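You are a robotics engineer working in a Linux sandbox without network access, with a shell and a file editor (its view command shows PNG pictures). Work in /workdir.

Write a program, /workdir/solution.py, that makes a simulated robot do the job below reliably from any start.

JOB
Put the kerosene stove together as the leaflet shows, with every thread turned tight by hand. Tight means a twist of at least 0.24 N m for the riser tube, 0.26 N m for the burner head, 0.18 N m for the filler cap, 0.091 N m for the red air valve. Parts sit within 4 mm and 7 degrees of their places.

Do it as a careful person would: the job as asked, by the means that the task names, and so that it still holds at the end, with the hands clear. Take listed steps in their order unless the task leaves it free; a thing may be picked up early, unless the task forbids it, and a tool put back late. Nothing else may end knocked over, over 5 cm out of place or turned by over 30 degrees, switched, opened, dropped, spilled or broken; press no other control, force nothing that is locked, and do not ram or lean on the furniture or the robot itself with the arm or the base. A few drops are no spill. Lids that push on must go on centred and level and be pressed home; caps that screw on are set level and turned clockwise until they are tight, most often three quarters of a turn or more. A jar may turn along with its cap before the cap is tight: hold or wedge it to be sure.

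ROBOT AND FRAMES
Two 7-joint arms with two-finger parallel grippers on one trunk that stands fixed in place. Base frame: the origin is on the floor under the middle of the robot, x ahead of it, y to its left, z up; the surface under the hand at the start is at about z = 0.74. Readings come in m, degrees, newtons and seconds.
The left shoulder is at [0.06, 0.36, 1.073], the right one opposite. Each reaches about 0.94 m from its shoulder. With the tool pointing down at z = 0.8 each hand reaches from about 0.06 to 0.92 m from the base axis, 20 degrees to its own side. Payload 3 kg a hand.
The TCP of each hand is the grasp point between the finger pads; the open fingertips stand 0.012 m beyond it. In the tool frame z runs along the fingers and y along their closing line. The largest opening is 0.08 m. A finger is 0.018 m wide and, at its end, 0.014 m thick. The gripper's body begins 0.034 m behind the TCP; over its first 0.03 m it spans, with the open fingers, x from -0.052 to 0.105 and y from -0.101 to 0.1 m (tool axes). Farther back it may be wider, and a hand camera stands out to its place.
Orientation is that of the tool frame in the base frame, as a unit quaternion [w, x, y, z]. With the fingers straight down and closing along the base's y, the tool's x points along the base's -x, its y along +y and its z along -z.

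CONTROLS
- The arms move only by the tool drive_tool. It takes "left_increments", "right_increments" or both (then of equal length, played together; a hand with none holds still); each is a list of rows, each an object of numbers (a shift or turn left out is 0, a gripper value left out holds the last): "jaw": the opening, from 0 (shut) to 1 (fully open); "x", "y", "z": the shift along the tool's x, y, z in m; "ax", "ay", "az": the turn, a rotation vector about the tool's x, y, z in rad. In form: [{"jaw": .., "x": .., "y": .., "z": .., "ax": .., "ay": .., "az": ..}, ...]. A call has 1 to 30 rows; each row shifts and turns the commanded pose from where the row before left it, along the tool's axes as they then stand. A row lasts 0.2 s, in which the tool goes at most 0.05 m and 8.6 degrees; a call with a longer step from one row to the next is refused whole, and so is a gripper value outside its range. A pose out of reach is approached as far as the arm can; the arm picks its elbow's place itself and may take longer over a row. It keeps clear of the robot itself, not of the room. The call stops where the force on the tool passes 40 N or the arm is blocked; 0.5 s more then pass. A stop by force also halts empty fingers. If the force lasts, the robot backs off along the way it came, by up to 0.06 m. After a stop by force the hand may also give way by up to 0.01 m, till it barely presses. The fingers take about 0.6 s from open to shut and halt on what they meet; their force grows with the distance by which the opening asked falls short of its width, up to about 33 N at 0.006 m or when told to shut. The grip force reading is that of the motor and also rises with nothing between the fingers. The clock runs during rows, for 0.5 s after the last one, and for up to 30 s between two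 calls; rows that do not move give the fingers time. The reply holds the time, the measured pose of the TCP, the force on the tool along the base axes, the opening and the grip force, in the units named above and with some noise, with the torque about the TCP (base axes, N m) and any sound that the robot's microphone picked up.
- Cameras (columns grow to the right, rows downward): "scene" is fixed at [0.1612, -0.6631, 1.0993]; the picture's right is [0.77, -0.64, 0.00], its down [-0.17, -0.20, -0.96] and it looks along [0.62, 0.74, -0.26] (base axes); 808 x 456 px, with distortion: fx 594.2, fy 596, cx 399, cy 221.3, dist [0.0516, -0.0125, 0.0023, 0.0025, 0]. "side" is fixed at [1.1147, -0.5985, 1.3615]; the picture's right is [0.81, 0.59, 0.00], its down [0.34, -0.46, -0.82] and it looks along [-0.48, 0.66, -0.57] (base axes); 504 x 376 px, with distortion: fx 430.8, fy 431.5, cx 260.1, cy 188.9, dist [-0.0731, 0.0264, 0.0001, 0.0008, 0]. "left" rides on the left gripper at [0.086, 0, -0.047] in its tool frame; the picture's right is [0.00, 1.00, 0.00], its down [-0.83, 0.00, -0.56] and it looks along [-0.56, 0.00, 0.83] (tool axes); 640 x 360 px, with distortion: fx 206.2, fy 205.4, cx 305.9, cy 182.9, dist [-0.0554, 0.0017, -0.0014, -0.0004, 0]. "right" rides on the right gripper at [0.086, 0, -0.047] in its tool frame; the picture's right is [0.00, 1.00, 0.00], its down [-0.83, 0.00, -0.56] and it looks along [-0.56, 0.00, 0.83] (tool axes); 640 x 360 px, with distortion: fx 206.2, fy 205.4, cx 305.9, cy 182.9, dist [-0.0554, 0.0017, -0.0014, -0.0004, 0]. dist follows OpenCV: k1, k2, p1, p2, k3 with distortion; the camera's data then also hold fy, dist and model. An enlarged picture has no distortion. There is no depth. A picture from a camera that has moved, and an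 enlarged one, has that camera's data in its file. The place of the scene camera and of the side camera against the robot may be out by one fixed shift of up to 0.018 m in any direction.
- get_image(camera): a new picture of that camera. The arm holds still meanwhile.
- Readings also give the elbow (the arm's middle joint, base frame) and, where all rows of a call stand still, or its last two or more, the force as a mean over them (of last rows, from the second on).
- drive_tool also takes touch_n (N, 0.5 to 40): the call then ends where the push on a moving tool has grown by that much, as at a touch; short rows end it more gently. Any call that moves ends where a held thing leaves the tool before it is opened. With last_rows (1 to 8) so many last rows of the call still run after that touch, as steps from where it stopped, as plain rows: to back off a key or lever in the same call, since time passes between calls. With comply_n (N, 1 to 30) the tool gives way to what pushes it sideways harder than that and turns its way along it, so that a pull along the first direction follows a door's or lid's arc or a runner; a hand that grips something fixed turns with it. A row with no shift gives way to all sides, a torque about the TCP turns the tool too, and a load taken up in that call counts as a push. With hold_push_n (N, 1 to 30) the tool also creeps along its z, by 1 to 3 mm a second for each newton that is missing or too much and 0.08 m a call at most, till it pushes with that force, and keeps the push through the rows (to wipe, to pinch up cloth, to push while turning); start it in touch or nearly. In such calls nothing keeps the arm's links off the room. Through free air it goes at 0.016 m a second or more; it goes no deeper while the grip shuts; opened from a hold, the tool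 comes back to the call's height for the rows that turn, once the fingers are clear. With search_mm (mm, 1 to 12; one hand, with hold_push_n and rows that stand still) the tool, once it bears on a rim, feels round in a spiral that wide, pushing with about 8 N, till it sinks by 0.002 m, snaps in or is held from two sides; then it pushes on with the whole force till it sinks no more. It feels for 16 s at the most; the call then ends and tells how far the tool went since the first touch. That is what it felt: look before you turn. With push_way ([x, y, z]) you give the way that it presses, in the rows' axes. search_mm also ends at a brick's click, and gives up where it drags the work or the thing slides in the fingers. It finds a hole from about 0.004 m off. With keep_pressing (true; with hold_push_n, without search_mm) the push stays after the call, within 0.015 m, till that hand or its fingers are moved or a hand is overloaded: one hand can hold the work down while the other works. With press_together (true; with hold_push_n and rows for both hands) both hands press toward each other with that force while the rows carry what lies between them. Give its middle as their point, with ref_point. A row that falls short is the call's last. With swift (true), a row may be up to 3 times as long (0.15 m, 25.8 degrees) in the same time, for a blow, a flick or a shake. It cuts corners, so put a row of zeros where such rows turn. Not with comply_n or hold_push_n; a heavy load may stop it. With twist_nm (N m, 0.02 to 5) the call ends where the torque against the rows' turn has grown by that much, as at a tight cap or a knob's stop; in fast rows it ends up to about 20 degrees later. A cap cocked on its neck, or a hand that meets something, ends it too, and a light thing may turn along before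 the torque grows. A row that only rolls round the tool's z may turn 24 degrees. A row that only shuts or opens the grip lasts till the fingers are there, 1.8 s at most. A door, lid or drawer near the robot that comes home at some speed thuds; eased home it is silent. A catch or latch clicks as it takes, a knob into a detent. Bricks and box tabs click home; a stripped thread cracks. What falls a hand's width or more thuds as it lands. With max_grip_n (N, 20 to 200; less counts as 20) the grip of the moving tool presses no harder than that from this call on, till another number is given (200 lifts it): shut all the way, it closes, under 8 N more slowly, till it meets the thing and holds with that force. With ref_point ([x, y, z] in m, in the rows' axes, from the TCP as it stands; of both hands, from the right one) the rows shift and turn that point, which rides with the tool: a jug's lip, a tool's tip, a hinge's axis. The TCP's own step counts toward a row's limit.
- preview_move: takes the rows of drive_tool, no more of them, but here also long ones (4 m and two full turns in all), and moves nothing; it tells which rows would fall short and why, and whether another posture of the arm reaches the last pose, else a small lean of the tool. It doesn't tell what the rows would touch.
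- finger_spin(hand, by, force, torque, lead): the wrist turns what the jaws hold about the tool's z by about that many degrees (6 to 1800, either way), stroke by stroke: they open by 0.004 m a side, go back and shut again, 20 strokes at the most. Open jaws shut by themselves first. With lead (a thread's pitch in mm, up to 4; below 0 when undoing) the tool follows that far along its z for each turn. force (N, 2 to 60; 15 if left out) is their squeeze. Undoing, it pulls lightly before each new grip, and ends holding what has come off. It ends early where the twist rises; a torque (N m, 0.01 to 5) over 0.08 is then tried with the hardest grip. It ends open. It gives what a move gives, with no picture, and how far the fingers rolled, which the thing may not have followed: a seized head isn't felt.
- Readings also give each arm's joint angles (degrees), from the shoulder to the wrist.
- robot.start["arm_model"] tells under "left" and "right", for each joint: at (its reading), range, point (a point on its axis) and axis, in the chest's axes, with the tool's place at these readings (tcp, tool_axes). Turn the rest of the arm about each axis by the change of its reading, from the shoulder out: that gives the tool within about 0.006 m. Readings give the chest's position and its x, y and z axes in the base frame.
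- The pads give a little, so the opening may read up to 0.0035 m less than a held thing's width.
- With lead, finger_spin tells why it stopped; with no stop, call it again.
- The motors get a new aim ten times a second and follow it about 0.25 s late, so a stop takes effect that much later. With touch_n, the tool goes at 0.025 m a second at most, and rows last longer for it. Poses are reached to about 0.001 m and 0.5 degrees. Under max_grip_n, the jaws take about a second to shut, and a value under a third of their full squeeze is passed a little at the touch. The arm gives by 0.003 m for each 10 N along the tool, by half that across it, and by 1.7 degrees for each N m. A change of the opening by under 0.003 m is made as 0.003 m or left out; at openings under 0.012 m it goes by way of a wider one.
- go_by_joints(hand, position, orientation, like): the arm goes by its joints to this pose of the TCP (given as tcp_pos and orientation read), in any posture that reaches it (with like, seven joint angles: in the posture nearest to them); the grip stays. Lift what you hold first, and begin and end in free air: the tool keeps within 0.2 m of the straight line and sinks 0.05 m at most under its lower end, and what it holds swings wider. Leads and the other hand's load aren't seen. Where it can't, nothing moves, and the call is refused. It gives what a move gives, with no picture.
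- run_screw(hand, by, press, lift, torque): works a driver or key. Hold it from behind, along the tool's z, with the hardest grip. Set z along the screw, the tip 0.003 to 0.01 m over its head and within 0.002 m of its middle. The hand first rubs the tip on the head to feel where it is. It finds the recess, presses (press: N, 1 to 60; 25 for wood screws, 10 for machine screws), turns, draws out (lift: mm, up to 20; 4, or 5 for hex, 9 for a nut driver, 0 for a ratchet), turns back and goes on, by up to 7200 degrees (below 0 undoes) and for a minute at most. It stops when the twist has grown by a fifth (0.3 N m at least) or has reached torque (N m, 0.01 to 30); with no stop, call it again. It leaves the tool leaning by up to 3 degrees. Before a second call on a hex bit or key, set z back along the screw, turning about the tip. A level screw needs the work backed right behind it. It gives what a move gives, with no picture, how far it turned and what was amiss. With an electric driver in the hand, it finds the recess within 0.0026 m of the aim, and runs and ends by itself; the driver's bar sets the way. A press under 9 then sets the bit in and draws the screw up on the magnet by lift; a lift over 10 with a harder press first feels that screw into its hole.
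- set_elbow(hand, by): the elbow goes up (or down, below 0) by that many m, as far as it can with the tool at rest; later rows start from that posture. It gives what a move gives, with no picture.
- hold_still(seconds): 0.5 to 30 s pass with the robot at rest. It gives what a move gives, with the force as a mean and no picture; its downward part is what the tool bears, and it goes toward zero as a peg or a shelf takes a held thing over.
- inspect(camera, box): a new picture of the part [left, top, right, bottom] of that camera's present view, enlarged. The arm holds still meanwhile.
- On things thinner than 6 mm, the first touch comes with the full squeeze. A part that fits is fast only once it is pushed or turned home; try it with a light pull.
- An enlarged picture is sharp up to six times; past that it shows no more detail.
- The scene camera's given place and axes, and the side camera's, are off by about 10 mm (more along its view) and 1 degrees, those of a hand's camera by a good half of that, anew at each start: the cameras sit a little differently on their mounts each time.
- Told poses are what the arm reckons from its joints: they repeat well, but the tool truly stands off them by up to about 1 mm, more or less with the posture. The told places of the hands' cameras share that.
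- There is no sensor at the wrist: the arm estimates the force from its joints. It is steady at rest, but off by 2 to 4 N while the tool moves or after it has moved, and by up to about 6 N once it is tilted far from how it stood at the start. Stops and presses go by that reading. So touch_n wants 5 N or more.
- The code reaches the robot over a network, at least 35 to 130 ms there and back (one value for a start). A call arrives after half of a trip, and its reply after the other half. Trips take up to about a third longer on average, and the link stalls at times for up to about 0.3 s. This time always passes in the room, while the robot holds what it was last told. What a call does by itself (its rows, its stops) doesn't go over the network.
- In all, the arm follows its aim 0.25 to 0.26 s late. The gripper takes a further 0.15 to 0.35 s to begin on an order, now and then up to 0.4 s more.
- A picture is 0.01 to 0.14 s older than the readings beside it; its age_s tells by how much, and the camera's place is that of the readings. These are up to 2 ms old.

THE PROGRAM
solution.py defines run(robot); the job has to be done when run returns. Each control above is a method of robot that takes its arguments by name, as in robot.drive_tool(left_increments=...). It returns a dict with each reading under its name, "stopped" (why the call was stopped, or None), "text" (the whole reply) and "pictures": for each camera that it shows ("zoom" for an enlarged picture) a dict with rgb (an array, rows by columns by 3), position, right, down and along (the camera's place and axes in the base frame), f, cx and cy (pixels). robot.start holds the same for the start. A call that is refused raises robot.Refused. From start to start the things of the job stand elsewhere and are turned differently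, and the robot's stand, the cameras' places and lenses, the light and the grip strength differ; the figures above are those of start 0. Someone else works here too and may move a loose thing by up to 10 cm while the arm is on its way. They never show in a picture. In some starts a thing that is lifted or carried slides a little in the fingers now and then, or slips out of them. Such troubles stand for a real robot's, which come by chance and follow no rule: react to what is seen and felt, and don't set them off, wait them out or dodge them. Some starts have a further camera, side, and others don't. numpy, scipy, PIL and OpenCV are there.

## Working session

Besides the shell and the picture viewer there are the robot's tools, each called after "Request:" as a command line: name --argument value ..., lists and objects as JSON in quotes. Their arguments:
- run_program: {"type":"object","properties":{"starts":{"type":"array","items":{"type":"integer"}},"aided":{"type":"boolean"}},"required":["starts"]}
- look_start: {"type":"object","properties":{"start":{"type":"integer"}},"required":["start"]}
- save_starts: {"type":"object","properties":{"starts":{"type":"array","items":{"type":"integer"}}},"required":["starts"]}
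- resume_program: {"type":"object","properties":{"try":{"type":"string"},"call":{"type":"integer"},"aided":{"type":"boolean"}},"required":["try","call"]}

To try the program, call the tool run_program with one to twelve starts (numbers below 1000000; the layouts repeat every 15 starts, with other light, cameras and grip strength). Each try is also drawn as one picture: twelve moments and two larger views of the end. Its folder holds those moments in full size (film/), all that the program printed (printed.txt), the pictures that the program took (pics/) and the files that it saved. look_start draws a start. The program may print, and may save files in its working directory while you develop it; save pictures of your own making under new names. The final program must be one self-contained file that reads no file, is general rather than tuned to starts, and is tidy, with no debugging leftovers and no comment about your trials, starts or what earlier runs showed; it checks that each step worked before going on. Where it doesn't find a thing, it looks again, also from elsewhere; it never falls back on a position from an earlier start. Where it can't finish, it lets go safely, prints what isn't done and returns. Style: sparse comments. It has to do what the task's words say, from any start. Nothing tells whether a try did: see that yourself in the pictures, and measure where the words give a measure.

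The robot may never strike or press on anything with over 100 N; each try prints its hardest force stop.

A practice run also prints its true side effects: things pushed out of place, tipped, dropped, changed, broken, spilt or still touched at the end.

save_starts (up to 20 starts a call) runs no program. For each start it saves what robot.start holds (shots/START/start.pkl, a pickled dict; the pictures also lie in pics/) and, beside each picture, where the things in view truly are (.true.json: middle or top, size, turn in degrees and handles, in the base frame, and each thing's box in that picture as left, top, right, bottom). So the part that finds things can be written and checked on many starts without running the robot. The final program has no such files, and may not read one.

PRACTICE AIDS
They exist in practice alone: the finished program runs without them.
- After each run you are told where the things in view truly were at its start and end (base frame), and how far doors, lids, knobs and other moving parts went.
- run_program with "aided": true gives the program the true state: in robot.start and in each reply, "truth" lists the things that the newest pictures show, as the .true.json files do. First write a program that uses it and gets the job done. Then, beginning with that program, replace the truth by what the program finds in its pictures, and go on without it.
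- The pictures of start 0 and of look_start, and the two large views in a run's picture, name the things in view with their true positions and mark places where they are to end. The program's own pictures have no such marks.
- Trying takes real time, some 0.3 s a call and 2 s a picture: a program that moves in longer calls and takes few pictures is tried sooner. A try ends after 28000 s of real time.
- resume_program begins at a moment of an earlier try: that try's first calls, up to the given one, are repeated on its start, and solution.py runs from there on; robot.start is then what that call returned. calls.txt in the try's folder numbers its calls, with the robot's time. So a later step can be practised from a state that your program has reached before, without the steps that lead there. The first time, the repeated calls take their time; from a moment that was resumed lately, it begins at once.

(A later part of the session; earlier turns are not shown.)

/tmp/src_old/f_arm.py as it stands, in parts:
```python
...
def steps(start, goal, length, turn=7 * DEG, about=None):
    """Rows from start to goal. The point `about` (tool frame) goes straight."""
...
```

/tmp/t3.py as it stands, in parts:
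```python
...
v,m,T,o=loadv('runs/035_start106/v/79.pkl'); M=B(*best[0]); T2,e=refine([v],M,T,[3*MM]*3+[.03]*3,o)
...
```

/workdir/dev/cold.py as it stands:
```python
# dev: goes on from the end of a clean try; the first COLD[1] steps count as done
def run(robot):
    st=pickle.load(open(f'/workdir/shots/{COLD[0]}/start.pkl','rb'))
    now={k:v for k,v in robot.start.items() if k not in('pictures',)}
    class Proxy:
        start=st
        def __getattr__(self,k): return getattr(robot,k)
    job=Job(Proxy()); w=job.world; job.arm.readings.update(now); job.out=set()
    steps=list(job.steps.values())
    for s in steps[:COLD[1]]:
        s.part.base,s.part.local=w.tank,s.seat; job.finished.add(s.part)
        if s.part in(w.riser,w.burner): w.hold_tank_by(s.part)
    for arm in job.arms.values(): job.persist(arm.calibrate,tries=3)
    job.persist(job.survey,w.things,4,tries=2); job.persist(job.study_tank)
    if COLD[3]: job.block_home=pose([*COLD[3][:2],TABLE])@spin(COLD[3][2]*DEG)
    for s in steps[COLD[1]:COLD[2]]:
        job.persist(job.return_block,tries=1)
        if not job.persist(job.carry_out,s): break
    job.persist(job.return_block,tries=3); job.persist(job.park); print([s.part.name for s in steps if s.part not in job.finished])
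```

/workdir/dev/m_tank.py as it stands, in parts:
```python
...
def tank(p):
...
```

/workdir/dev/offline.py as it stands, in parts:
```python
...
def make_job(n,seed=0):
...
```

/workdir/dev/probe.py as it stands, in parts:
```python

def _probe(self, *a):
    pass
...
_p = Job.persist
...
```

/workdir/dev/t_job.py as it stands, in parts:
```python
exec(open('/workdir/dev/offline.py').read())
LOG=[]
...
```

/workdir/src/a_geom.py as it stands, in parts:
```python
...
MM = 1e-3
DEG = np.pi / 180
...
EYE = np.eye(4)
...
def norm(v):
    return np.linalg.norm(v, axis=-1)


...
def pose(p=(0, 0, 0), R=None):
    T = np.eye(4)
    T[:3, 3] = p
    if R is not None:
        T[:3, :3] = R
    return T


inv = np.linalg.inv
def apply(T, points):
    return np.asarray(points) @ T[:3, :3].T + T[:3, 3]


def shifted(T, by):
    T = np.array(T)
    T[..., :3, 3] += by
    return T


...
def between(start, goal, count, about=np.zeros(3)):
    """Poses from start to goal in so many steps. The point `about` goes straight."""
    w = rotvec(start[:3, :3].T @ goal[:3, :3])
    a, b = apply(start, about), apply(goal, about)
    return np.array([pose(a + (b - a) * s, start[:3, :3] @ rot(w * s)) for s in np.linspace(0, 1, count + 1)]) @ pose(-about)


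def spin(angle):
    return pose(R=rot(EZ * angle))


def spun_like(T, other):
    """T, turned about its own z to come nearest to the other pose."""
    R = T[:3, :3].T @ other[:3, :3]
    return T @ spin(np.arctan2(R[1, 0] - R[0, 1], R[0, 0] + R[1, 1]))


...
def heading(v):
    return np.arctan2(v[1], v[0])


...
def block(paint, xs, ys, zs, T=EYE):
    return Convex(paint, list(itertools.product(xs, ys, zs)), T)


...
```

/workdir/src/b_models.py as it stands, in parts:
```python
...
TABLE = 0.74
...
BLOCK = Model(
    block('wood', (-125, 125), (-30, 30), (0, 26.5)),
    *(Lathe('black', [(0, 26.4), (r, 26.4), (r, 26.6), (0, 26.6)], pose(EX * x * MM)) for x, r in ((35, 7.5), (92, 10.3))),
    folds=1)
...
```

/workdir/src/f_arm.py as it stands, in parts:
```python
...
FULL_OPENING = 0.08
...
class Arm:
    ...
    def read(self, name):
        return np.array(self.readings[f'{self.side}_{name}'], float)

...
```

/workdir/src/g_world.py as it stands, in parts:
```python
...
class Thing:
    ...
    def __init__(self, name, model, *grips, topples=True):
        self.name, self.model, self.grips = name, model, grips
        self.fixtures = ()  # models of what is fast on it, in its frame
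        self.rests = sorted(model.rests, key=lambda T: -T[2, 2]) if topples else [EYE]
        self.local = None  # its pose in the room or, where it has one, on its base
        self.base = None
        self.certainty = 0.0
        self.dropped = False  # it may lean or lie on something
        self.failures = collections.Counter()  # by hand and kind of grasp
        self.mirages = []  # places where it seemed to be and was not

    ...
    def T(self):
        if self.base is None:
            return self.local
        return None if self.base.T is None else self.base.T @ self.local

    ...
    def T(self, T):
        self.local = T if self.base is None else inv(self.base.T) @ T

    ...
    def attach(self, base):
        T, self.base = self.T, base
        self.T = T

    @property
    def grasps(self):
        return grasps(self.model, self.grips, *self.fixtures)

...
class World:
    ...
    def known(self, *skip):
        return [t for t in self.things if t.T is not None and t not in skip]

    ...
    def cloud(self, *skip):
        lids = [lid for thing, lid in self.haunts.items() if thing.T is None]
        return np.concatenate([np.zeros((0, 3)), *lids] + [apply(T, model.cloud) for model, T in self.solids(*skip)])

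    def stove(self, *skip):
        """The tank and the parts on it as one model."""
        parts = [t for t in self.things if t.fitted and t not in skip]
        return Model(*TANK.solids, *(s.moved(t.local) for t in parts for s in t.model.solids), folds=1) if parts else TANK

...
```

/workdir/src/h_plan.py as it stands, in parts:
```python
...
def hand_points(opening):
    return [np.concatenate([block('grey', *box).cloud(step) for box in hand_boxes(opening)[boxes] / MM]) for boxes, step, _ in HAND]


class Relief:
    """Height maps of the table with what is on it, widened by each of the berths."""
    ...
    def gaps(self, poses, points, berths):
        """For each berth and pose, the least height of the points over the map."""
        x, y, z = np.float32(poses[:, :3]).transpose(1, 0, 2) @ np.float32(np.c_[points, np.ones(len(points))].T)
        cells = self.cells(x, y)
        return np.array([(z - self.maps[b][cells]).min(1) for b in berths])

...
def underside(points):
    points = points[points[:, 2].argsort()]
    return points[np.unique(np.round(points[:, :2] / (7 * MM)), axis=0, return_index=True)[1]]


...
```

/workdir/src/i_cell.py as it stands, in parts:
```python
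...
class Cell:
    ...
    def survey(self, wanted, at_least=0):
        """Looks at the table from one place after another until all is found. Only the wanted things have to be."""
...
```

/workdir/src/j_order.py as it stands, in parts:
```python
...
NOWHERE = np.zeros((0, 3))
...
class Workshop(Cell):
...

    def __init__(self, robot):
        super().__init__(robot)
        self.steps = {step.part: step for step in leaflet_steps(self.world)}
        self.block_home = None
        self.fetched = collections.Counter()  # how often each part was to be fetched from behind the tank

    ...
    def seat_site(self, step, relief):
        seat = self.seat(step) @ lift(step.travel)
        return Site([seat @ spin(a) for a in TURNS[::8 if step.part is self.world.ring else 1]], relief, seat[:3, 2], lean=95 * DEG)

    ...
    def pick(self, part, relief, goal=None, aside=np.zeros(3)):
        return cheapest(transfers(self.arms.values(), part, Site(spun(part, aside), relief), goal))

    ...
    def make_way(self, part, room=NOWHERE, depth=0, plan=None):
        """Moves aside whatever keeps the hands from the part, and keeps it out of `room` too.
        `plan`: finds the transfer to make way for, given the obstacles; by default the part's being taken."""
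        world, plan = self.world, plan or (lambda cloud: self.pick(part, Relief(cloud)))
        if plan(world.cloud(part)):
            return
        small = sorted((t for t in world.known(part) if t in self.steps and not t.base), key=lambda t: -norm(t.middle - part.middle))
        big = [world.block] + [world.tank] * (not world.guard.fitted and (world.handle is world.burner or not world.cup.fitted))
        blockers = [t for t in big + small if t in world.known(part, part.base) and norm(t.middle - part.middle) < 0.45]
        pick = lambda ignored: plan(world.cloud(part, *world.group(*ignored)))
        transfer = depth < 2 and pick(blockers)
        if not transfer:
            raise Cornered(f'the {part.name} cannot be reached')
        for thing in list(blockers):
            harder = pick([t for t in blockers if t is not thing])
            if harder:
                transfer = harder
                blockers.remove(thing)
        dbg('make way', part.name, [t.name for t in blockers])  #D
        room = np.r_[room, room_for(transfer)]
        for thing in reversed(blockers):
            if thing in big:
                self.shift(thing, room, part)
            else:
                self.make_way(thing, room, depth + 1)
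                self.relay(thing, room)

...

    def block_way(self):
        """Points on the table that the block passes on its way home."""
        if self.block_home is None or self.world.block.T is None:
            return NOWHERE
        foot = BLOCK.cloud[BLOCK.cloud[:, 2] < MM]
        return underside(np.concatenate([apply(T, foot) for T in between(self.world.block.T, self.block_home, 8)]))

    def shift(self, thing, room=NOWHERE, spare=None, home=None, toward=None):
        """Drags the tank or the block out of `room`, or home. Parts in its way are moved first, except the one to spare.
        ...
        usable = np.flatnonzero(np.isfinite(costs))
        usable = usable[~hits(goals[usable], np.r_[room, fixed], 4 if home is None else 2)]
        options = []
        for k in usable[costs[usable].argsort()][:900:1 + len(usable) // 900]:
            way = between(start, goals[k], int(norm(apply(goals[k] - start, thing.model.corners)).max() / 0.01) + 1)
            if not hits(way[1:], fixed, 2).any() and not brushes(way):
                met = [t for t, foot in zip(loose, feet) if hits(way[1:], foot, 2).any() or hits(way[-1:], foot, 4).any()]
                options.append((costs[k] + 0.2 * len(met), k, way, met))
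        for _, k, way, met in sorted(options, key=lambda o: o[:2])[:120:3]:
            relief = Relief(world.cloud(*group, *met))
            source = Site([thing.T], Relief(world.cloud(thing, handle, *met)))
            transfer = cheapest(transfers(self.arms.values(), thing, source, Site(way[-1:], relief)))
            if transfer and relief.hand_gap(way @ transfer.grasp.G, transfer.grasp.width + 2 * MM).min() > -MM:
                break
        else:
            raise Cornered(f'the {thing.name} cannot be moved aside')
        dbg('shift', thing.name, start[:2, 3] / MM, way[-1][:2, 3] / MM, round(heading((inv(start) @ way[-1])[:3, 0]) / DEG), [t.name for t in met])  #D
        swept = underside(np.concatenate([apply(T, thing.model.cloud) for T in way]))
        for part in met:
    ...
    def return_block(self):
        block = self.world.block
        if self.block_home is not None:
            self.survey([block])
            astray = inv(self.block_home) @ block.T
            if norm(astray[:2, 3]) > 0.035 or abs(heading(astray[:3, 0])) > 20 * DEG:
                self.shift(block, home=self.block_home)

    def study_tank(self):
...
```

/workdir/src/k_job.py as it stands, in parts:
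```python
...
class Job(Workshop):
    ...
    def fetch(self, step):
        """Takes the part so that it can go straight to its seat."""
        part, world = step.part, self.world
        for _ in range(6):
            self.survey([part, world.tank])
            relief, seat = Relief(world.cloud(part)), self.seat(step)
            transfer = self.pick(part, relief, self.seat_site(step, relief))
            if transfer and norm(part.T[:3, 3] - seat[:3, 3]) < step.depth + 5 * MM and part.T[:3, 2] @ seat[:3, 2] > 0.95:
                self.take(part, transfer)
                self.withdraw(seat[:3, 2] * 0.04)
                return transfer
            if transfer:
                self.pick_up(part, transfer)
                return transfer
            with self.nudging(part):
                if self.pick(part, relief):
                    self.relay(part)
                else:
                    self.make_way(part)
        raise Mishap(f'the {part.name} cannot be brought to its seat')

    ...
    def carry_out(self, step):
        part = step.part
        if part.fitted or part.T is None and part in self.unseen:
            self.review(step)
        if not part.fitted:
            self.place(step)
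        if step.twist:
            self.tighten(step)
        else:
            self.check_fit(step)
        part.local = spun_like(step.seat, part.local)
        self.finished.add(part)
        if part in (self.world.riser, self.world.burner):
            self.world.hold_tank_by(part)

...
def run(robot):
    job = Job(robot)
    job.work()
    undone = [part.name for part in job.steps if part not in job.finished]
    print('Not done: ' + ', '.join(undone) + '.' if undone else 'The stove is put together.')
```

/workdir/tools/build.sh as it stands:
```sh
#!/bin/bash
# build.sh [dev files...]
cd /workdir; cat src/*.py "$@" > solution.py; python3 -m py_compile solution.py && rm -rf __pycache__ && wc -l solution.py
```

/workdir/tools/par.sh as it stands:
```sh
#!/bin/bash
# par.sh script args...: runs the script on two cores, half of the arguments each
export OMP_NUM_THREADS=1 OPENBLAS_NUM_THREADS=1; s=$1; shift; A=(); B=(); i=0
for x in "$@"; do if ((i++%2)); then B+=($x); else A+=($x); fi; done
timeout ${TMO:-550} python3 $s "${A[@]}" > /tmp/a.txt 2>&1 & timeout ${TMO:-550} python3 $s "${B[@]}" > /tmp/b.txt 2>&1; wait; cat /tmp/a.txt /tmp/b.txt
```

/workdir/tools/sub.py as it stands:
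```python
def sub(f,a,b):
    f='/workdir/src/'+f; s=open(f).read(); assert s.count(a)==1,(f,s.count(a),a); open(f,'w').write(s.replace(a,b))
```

View /workdir/view/far.png

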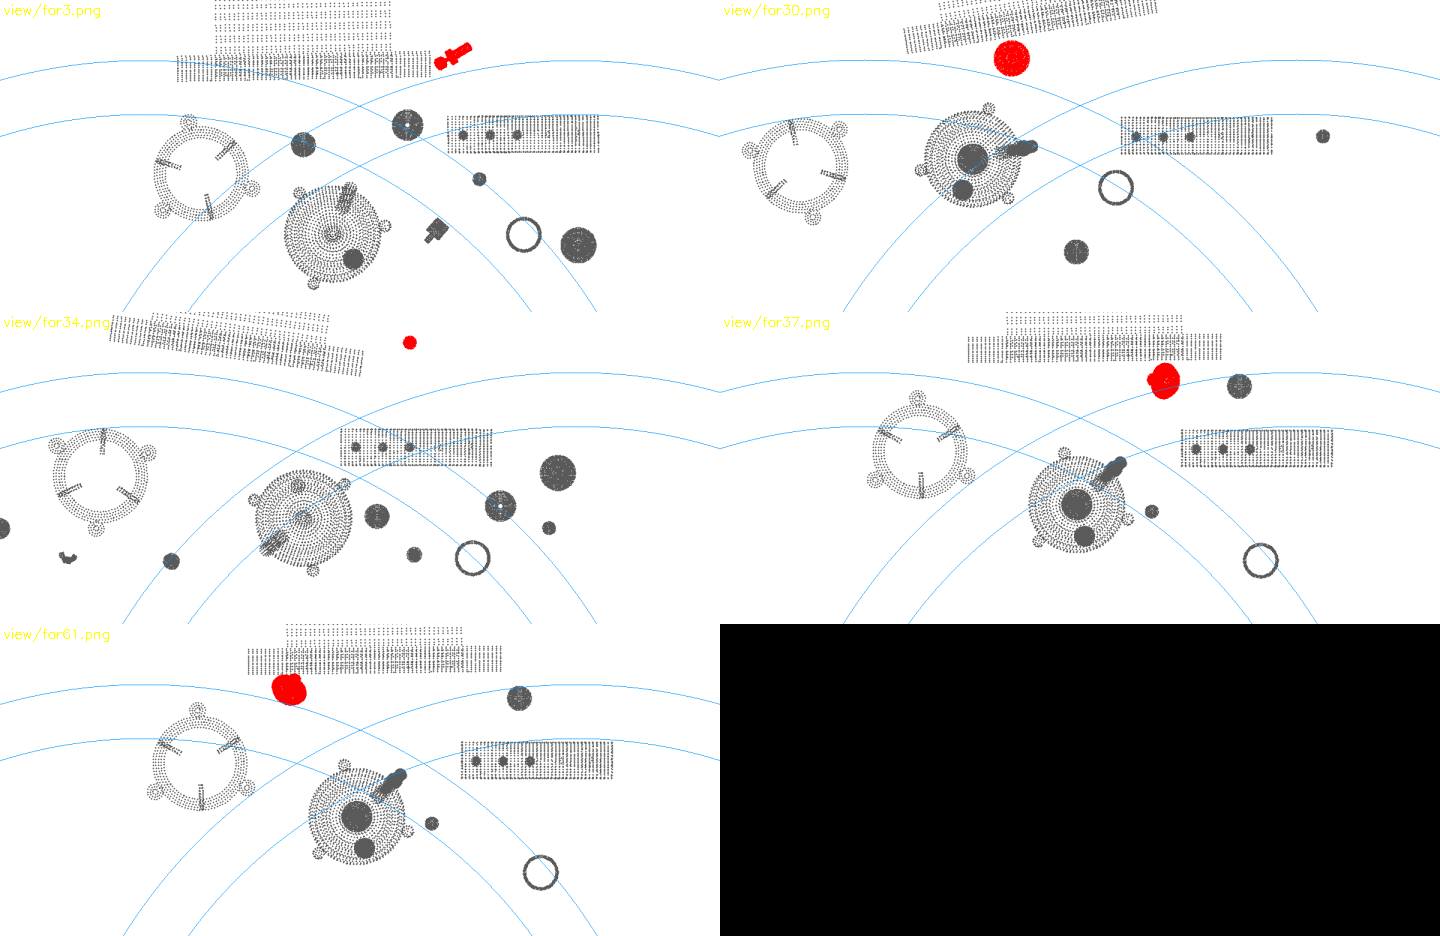

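View /workdir/runs/036_start117/film/11_2300s.png

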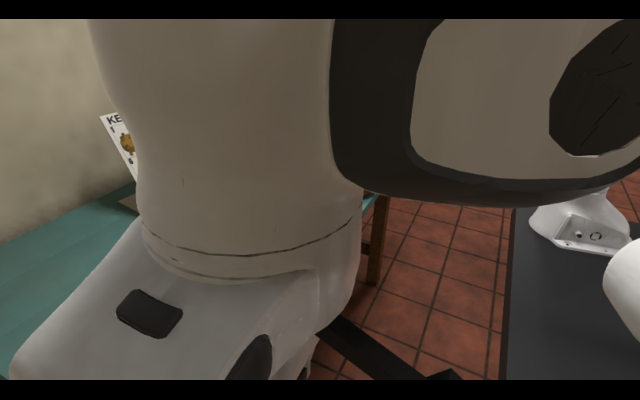

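```bash
cd /workdir && python3 - <<'E'
exec(open('tools/sub.py').read())
# finished lives on the thing
sub('g_world.py',"""        self.dropped = False  # it may lean or lie on something
""","""        self.dropped = False  # it may lean or lie on something
        self.finished = False
""")
sub('g_world.py',"""        T, self.base = self.T, base
        self.T = T
""","""        T, self.base, self.finished = self.T, base, False
        self.T = T
""")
sub('k_job.py',"""    def __init__(self, robot):
        super().__init__(robot)
        self.finished = set()

""","")
sub('k_job.py',"""        part.local = spun_like(step.seat, part.local)
        self.finished.add(part)
""","""        part.local, part.finished = spun_like(step.seat, part.local), True
""")
sub('k_job.py',"if part not in job.finished]","if not part.finished]")
sub('k_job.py',"""        for _ in range(6):
            self.survey([part, world.tank])
            relief, seat = Relief(world.cloud(part)), self.seat(step)
            transfer = self.pick(part, relief, self.seat_site(step, relief))
            if transfer and norm(part.T[:3, 3] - seat[:3, 3]) < step.depth + 5 * MM and part.T[:3, 2] @ seat[:3, 2] > 0.95:
""","""        for _ in range(6):
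            self.survey([part, world.tank])
            relief, seat = Relief(world.cloud(part)), self.seat(step)
            transfer = self.pick(part, relief, self.seat_site(step, relief))
            if transfer and part is world.burner and not world.cup.finished:  # it was taken off to move the tank
                self.carry_out(self.steps[world.cup])
                continue
            if transfer and norm(part.T[:3, 3] - seat[:3, 3]) < step.depth + 5 * MM and part.T[:3, 2] @ seat[:3, 2] > 0.95:
""")
sub('j_order.py',"""        big = [world.block] + [world.tank] * (not world.guard.fitted and (world.handle is world.burner or not world.cup.fitted))
""","""        big = [world.block] + [world.tank] * (not world.guard.fitted)
""")
sub('j_order.py',"""        for _, k, way, met in sorted(options, key=lambda o: o[:2])[:120:3]:
""","""        for _, k, way, met in sorted(options, key=lambda o: o[:2])[:120:3]:
            met += [world.cup] * (handle is world.riser and world.cup.fitted)
""")
sub('j_order.py',"""    def block_way(self):
        \"\"\"Points on the table that the block passes on its way home.\"\"\"
        if self.block_home is None or self.world.block.T is None:
            return NOWHERE
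        foot = BLOCK.cloud[BLOCK.cloud[:, 2] < MM]
        return underside(np.concatenate([apply(T, foot) for T in between(self.world.block.T, self.block_home, 8)]))
""","""    def block_way(self, points=BLOCK.cloud):
        \"\"\"What the block, or points that go with it, pass on its way home.\"\"\"
        if self.block_home is None or self.world.block.T is None:
            return NOWHERE
        return underside(np.concatenate([apply(T, points) for T in between(self.world.block.T, self.block_home, 8)]))
""")
sub('j_order.py',"""        block = self.world.block
        if self.block_home is not None:
            self.survey([block])
            astray = inv(self.block_home) @ block.T
            if norm(astray[:2, 3]) > 0.035 or abs(heading(astray[:3, 0])) > 20 * DEG:
                self.shift(block, home=self.block_home)
""","""        world, block, tank = self.world, self.world.block, self.world.tank
        if self.block_home is None:
            return
        self.survey([block, tank])
        astray = inv(self.block_home) @ block.T
        if norm(astray[:2, 3]) > 0.035 or abs(heading(astray[:3, 0])) > 20 * DEG:
            try:
                self.shift(block, home=self.block_home)
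            except Cornered:
                hand = self.block_way(apply(block.grasps[0].G, np.concatenate(hand_points(FULL_OPENING))))
                if world.guard.fitted or Relief(apply(tank.T, world.stove().cloud)).gaps(EYE[None], hand, [3]) > 0:
                    raise
                self.shift(tank, hand)
                self.shift(block, home=self.block_home)
""")
E
grep -n "finished" src/*.py dev/*.py | cut -c1-170; python3 - <<'E'
exec(open('/workdir/tools/lib.py').read())
w=World()
for g in w.block.grasps[:12]: print(round(g.cost,2),g.kind,g.G[:3,3]/MM)
E
```

```text
src/g_world.py:38:        self.finished = False
src/g_world.py:57:        T, self.base, self.finished = self.T, base, False
src/k_job.py:16:            if transfer and part is world.burner and not world.cup.finished:  # it was taken off to move the tank
src/k_job.py:234:        part.local, part.finished = spun_like(step.seat, part.local), True
src/k_job.py:255:    undone = [part.name for part in job.steps if not part.finished]
dev/cold.py:11:        s.part.base,s.part.local=w.tank,s.seat; job.finished.add(s.part)
dev/cold.py:19:    job.persist(job.return_block,tries=3); job.persist(job.park); print([s.part.name for s in steps if s.part not in job.finished])
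dev/probe.py:15:    st=dict(tag=tag,things=[(t.local,t.base and t.base.name,t.certainty) for t in w.things],top=w.top,tight=[t.name for t in job.finished],home=job.block_
dev/probe.py:35:    w.top=st['top']; w.leaflet_views=[None]*4; job.finished={by[n] for n in st['tight']}; job.block_home=st['home']
dev/probe.py:40:        if t in job.finished: w.hold_tank_by(t)
dev/probe.py:45:        if step.part not in job.finished and not job.persist(job.carry_out,step) or step.part.name==last: break
dev/probe.py:49:    print([s.part.name for s in job.steps.values() if s.part not in job.finished])
dev/t_job.py:51:    print(n,'OK' if len(job.finished)==len(job.steps) else 'FAILED',round(time.time()-t0),'; '.join(LOG),flush=True)
0.58 (0, 0, np.float64(0.0)) [35.   0.  21.2]
0.58 (0, 3.141592653589793, np.float64(0.0)) [35.   0.  21.2]
0.59 (0, 0, np.float64(0.0)) [35.   0.  22.7]
0.59 (0, 3.141592653589793, np.float64(0.0)) [35.   0.  22.7]
0.6 (0, 0, np.float64(0.0)) [35.   0.  16.7]
0.6 (0, 3.141592653589793, np.float64(0.0)) [35.   0.  16.7]
0.6 (0, 0, np.float64(0.0)) [35.   0.  19.7]
0.6 (0, 3.141592653589793, np.float64(0.0)) [35.   0.  19.7]
0.6 (0, 0, np.float64(0.0)) [35.   0.  18.2]
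0.6 (0, 3.141592653589793, np.float64(0.0)) [35.   0.  18.2]
0.62 (0, 0, np.float64(0.0)) [35.   0.  24.2]
0.62 (0, 3.141592653589793, np.float64(0.0)) [35.   0.  24.2]
```

```bash
cd /workdir && python3 - <<'E'
import re
p='dev/probe.py'; s=open(p).read()
s=s.replace("job.finished={by[n] for n in st['tight']}; ","[setattr(by[n],'finished',True) for n in st['tight']]; ")
s=s.replace("def _probe(self, *a):","Job.finished=property(lambda s:{t for t in s.steps if t.finished})\ndef _probe(self, *a):")
open(p,'w').write(s)
p='dev/cold.py'; s=open(p).read(); s=s.replace("job.finished.add(s.part)","s.part.finished=True"); open(p,'w').write(s)
p='dev/offline.py'; s=open(p).read(); s+="\nJob.finished=property(lambda s:{t for t in s.steps if t.finished})\n"; open(p,'w').write(s)
E
cat > dev/t_home.py <<'E'
# offline: the block is aside and the tank stands close to its way home
import sys; A2=sys.argv[1:]; sys.argv=['x']; exec(open('/workdir/dev/t_rake.py').read())
for seed in map(int,A2):
    rng=np.random.default_rng(seed); job=make_job(seed%15); w=job.world; job.block_home=w.block.T
    for t in w.known():
        if t in job.steps and not t.base and norm(t.middle-w.block.middle)<.27: t.local=None
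    w.block.T=shifted(w.block.T,np.array([rng.uniform(0,.04),rng.choice([-1,1])*rng.uniform(.08,.15),0]))
    w.tank.T=pose([job.block_home[0,3]-rng.uniform(.135,.16),job.block_home[1,3]-.05,TABLE])@spin(rng.uniform(0,6.28))
    LOG.clear(); t0=time.time(); print(seed,_p(job,job.return_block,tries=1),round(time.time()-t0),'; '.join(LOG),flush=True)
E
TMO=250 tools/par.sh dev/t_rake.py 30 37 61 6 13 | cut -c1-600; TMO=300 tools/par.sh dev/t_home.py 0 1 2 3 4 5 7 12 13 27
```

```text
ok    30 r93 burner head at [953. 114.] far 926 gap 23 tilt 0 16s make way burner head [tank]; shift tank [785, 179] [665, 329] 0 [spirit cup]; relay spirit cup l1.3 to [ 0.63 -0.14] tilt 0; SWEEP leg 1 l p40 h131 e-2 to [883. 210.]
ok    61 r88 burner head at [941. 118.] far 914 gap 6 tilt 137 22s make way burner head [tank]; shift tank [729, 5] [684, -145] 0 [inner flame cap, spirit cup]; relay inner flame cap r2.4 to [ 0.7  -0.38] tilt 0; relay spirit cup l1.3 to [0.66 0.32] tilt 0; SWEEP leg 3 r p50 h137 e-2 to [888. 185.]; relay burner head l4.1 to [0.67 0.12] tilt 57
ok    13 r88 burner head at [ 990. -434.] far 933 gap 110 tilt 57 10s SWEEP leg 3 r p40 h131 e-2 to [ 894. -353.]; make way burner head [block]; shift block [823, -295] [778, -190] -35 []; (burner head 1.6/40); shift block [778, -190] [823, -295] 35 []
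ok    37 r88 burner head at [ 935. -140.] far 902 gap 14 tilt 137 24s make way burner head [tank]; shift tank [729, 5] [639, 185] 0 [spirit cup]; relay spirit cup r1.3 to [ 0.7  -0.39] tilt 0; SWEEP leg 3 r p40 h131 e-2 to [ 890. -218.]; make way burner head [block]; shift block [823, -295] [718, -250] 35 []; relay burner head r3.9 to [ 0.75 -0.47] tilt 67; shift block [718, -250] [823, -295] -35 []
ok    6 r93 burner head at [ 959. -225.] far 909 gap 80 tilt 137 37s relay burner head r22.2 to [ 0.63 -0.11] tilt 137; relay burner head r3.9 to [ 0.67 -0.17] tilt 67
0 True 2 shift tank [687, -323] [702, -68] 0 []; shift block [847, -190] [822, -273] 0 []
2 True 2 shift tank [722, -228] [707, -78] 0 []; shift block [870, -315] [860, -178] 0 []
4 True 2 shift tank [690, -253] [675, 2] 0 []; shift block [864, -55] [827, -203] 0 []
7 False 2 shift tank [679, -145] [694, -250] -35 []; MISHAP the block cannot be moved aside
13 True 2 shift tank [678, -345] [648, -150] -35 []; shift block [855, -158] [820, -295] 0 []
1 True 2 shift tank [651, -364] [681, -64] 0 []; shift block [831, -224] [810, -314] 0 []
3 True 2 shift tank [670, -245] [685, -110] 15 []; shift block [823, -331] [820, -195] 0 []
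5 True 2 shift tank [652, -388] [697, -148] 0 []; shift block [827, -454] [794, -338] 0 []
12 True 1 shift tank [680, -443] [695, -143] 0 []; shift block [829, -300] [819, -393] 0 []
27 False 2 shift tank [676, -443] [706, -218] 0 []; MISHAP the block cannot be moved aside
```

```bash
cd /workdir && TMO=500 tools/par.sh dev/t_job.py 0 2 7 8 10 14 | cut -c1-330; cp -r src bak/src_040; tools/build.sh dev/rec.py dev/probe.py; sed -i 's/^TRIES=7/TRIES=9/' dev/probe.py; tools/build.sh dev/rec.py dev/probe.py
```

```text
0 OK 33 relay riser tube r8.6 to [ 0.65 -0.53] tilt 90; (air valve 2.0/-90); make way plunger [block]; shift block [822, -273] [807, -378] 0 []; shift block [807, -378] [822, -273] 0 []; (riser tube 1.7/50); (spirit cup 2.0/-20); (outer flame cap 1.6/0); (pan ring 1.6/0)
7 OK 30 make way riser tube [tank]; shift tank [750, 183] [780, 153] 35 []; relay riser tube r3.1 to [ 0.63 -0.09] tilt 10; make way burner head [block]; shift block [820, -95] [820, -20] -35 []; relay burner head r3.6 to [ 0.78 -0.33] tilt 0; shift block [820, -20] [820, -95] 35 []; (air valve 1.9/-90); (spirit cup 1.5/-30); (p
10 OK 22 (air valve 2.1/-90); relay plunger r1.5 to [ 0.64 -0.1 ] tilt 0; relay riser tube l4.4 to [ 0.65 -0.11] tilt 90; make way inner flame cap [block]; shift block [820, -195] [760, -300] 0 []; (inner flame cap 2.1/-30); shift block [760, -300] [820, -195] 0 []; (pan ring 1.6/0)
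2 OK 35 relay air valve l4.3 to [0.77 0.28] tilt 90; (air valve 1.8/-90); relay riser tube l3.7 to [0.63 0.26] tilt 10; (pan ring 1.6/0)
8 OK 22 shift tank [800, 68] [740, 83] 35 []; (air valve 1.9/-80); relay riser tube l4.3 to [0.64 0.38] tilt 90; (riser tube 1.9/40); (burner head 3.2/40); (pan ring 1.6/0)
14 OK 15 (air valve 2.7/-80); relay riser tube r3.4 to [ 0.72 -0.35] tilt 90; (burner head 1.7/-40); (pan ring 1.6/0)
2726 solution.py
2726 solution.py
```

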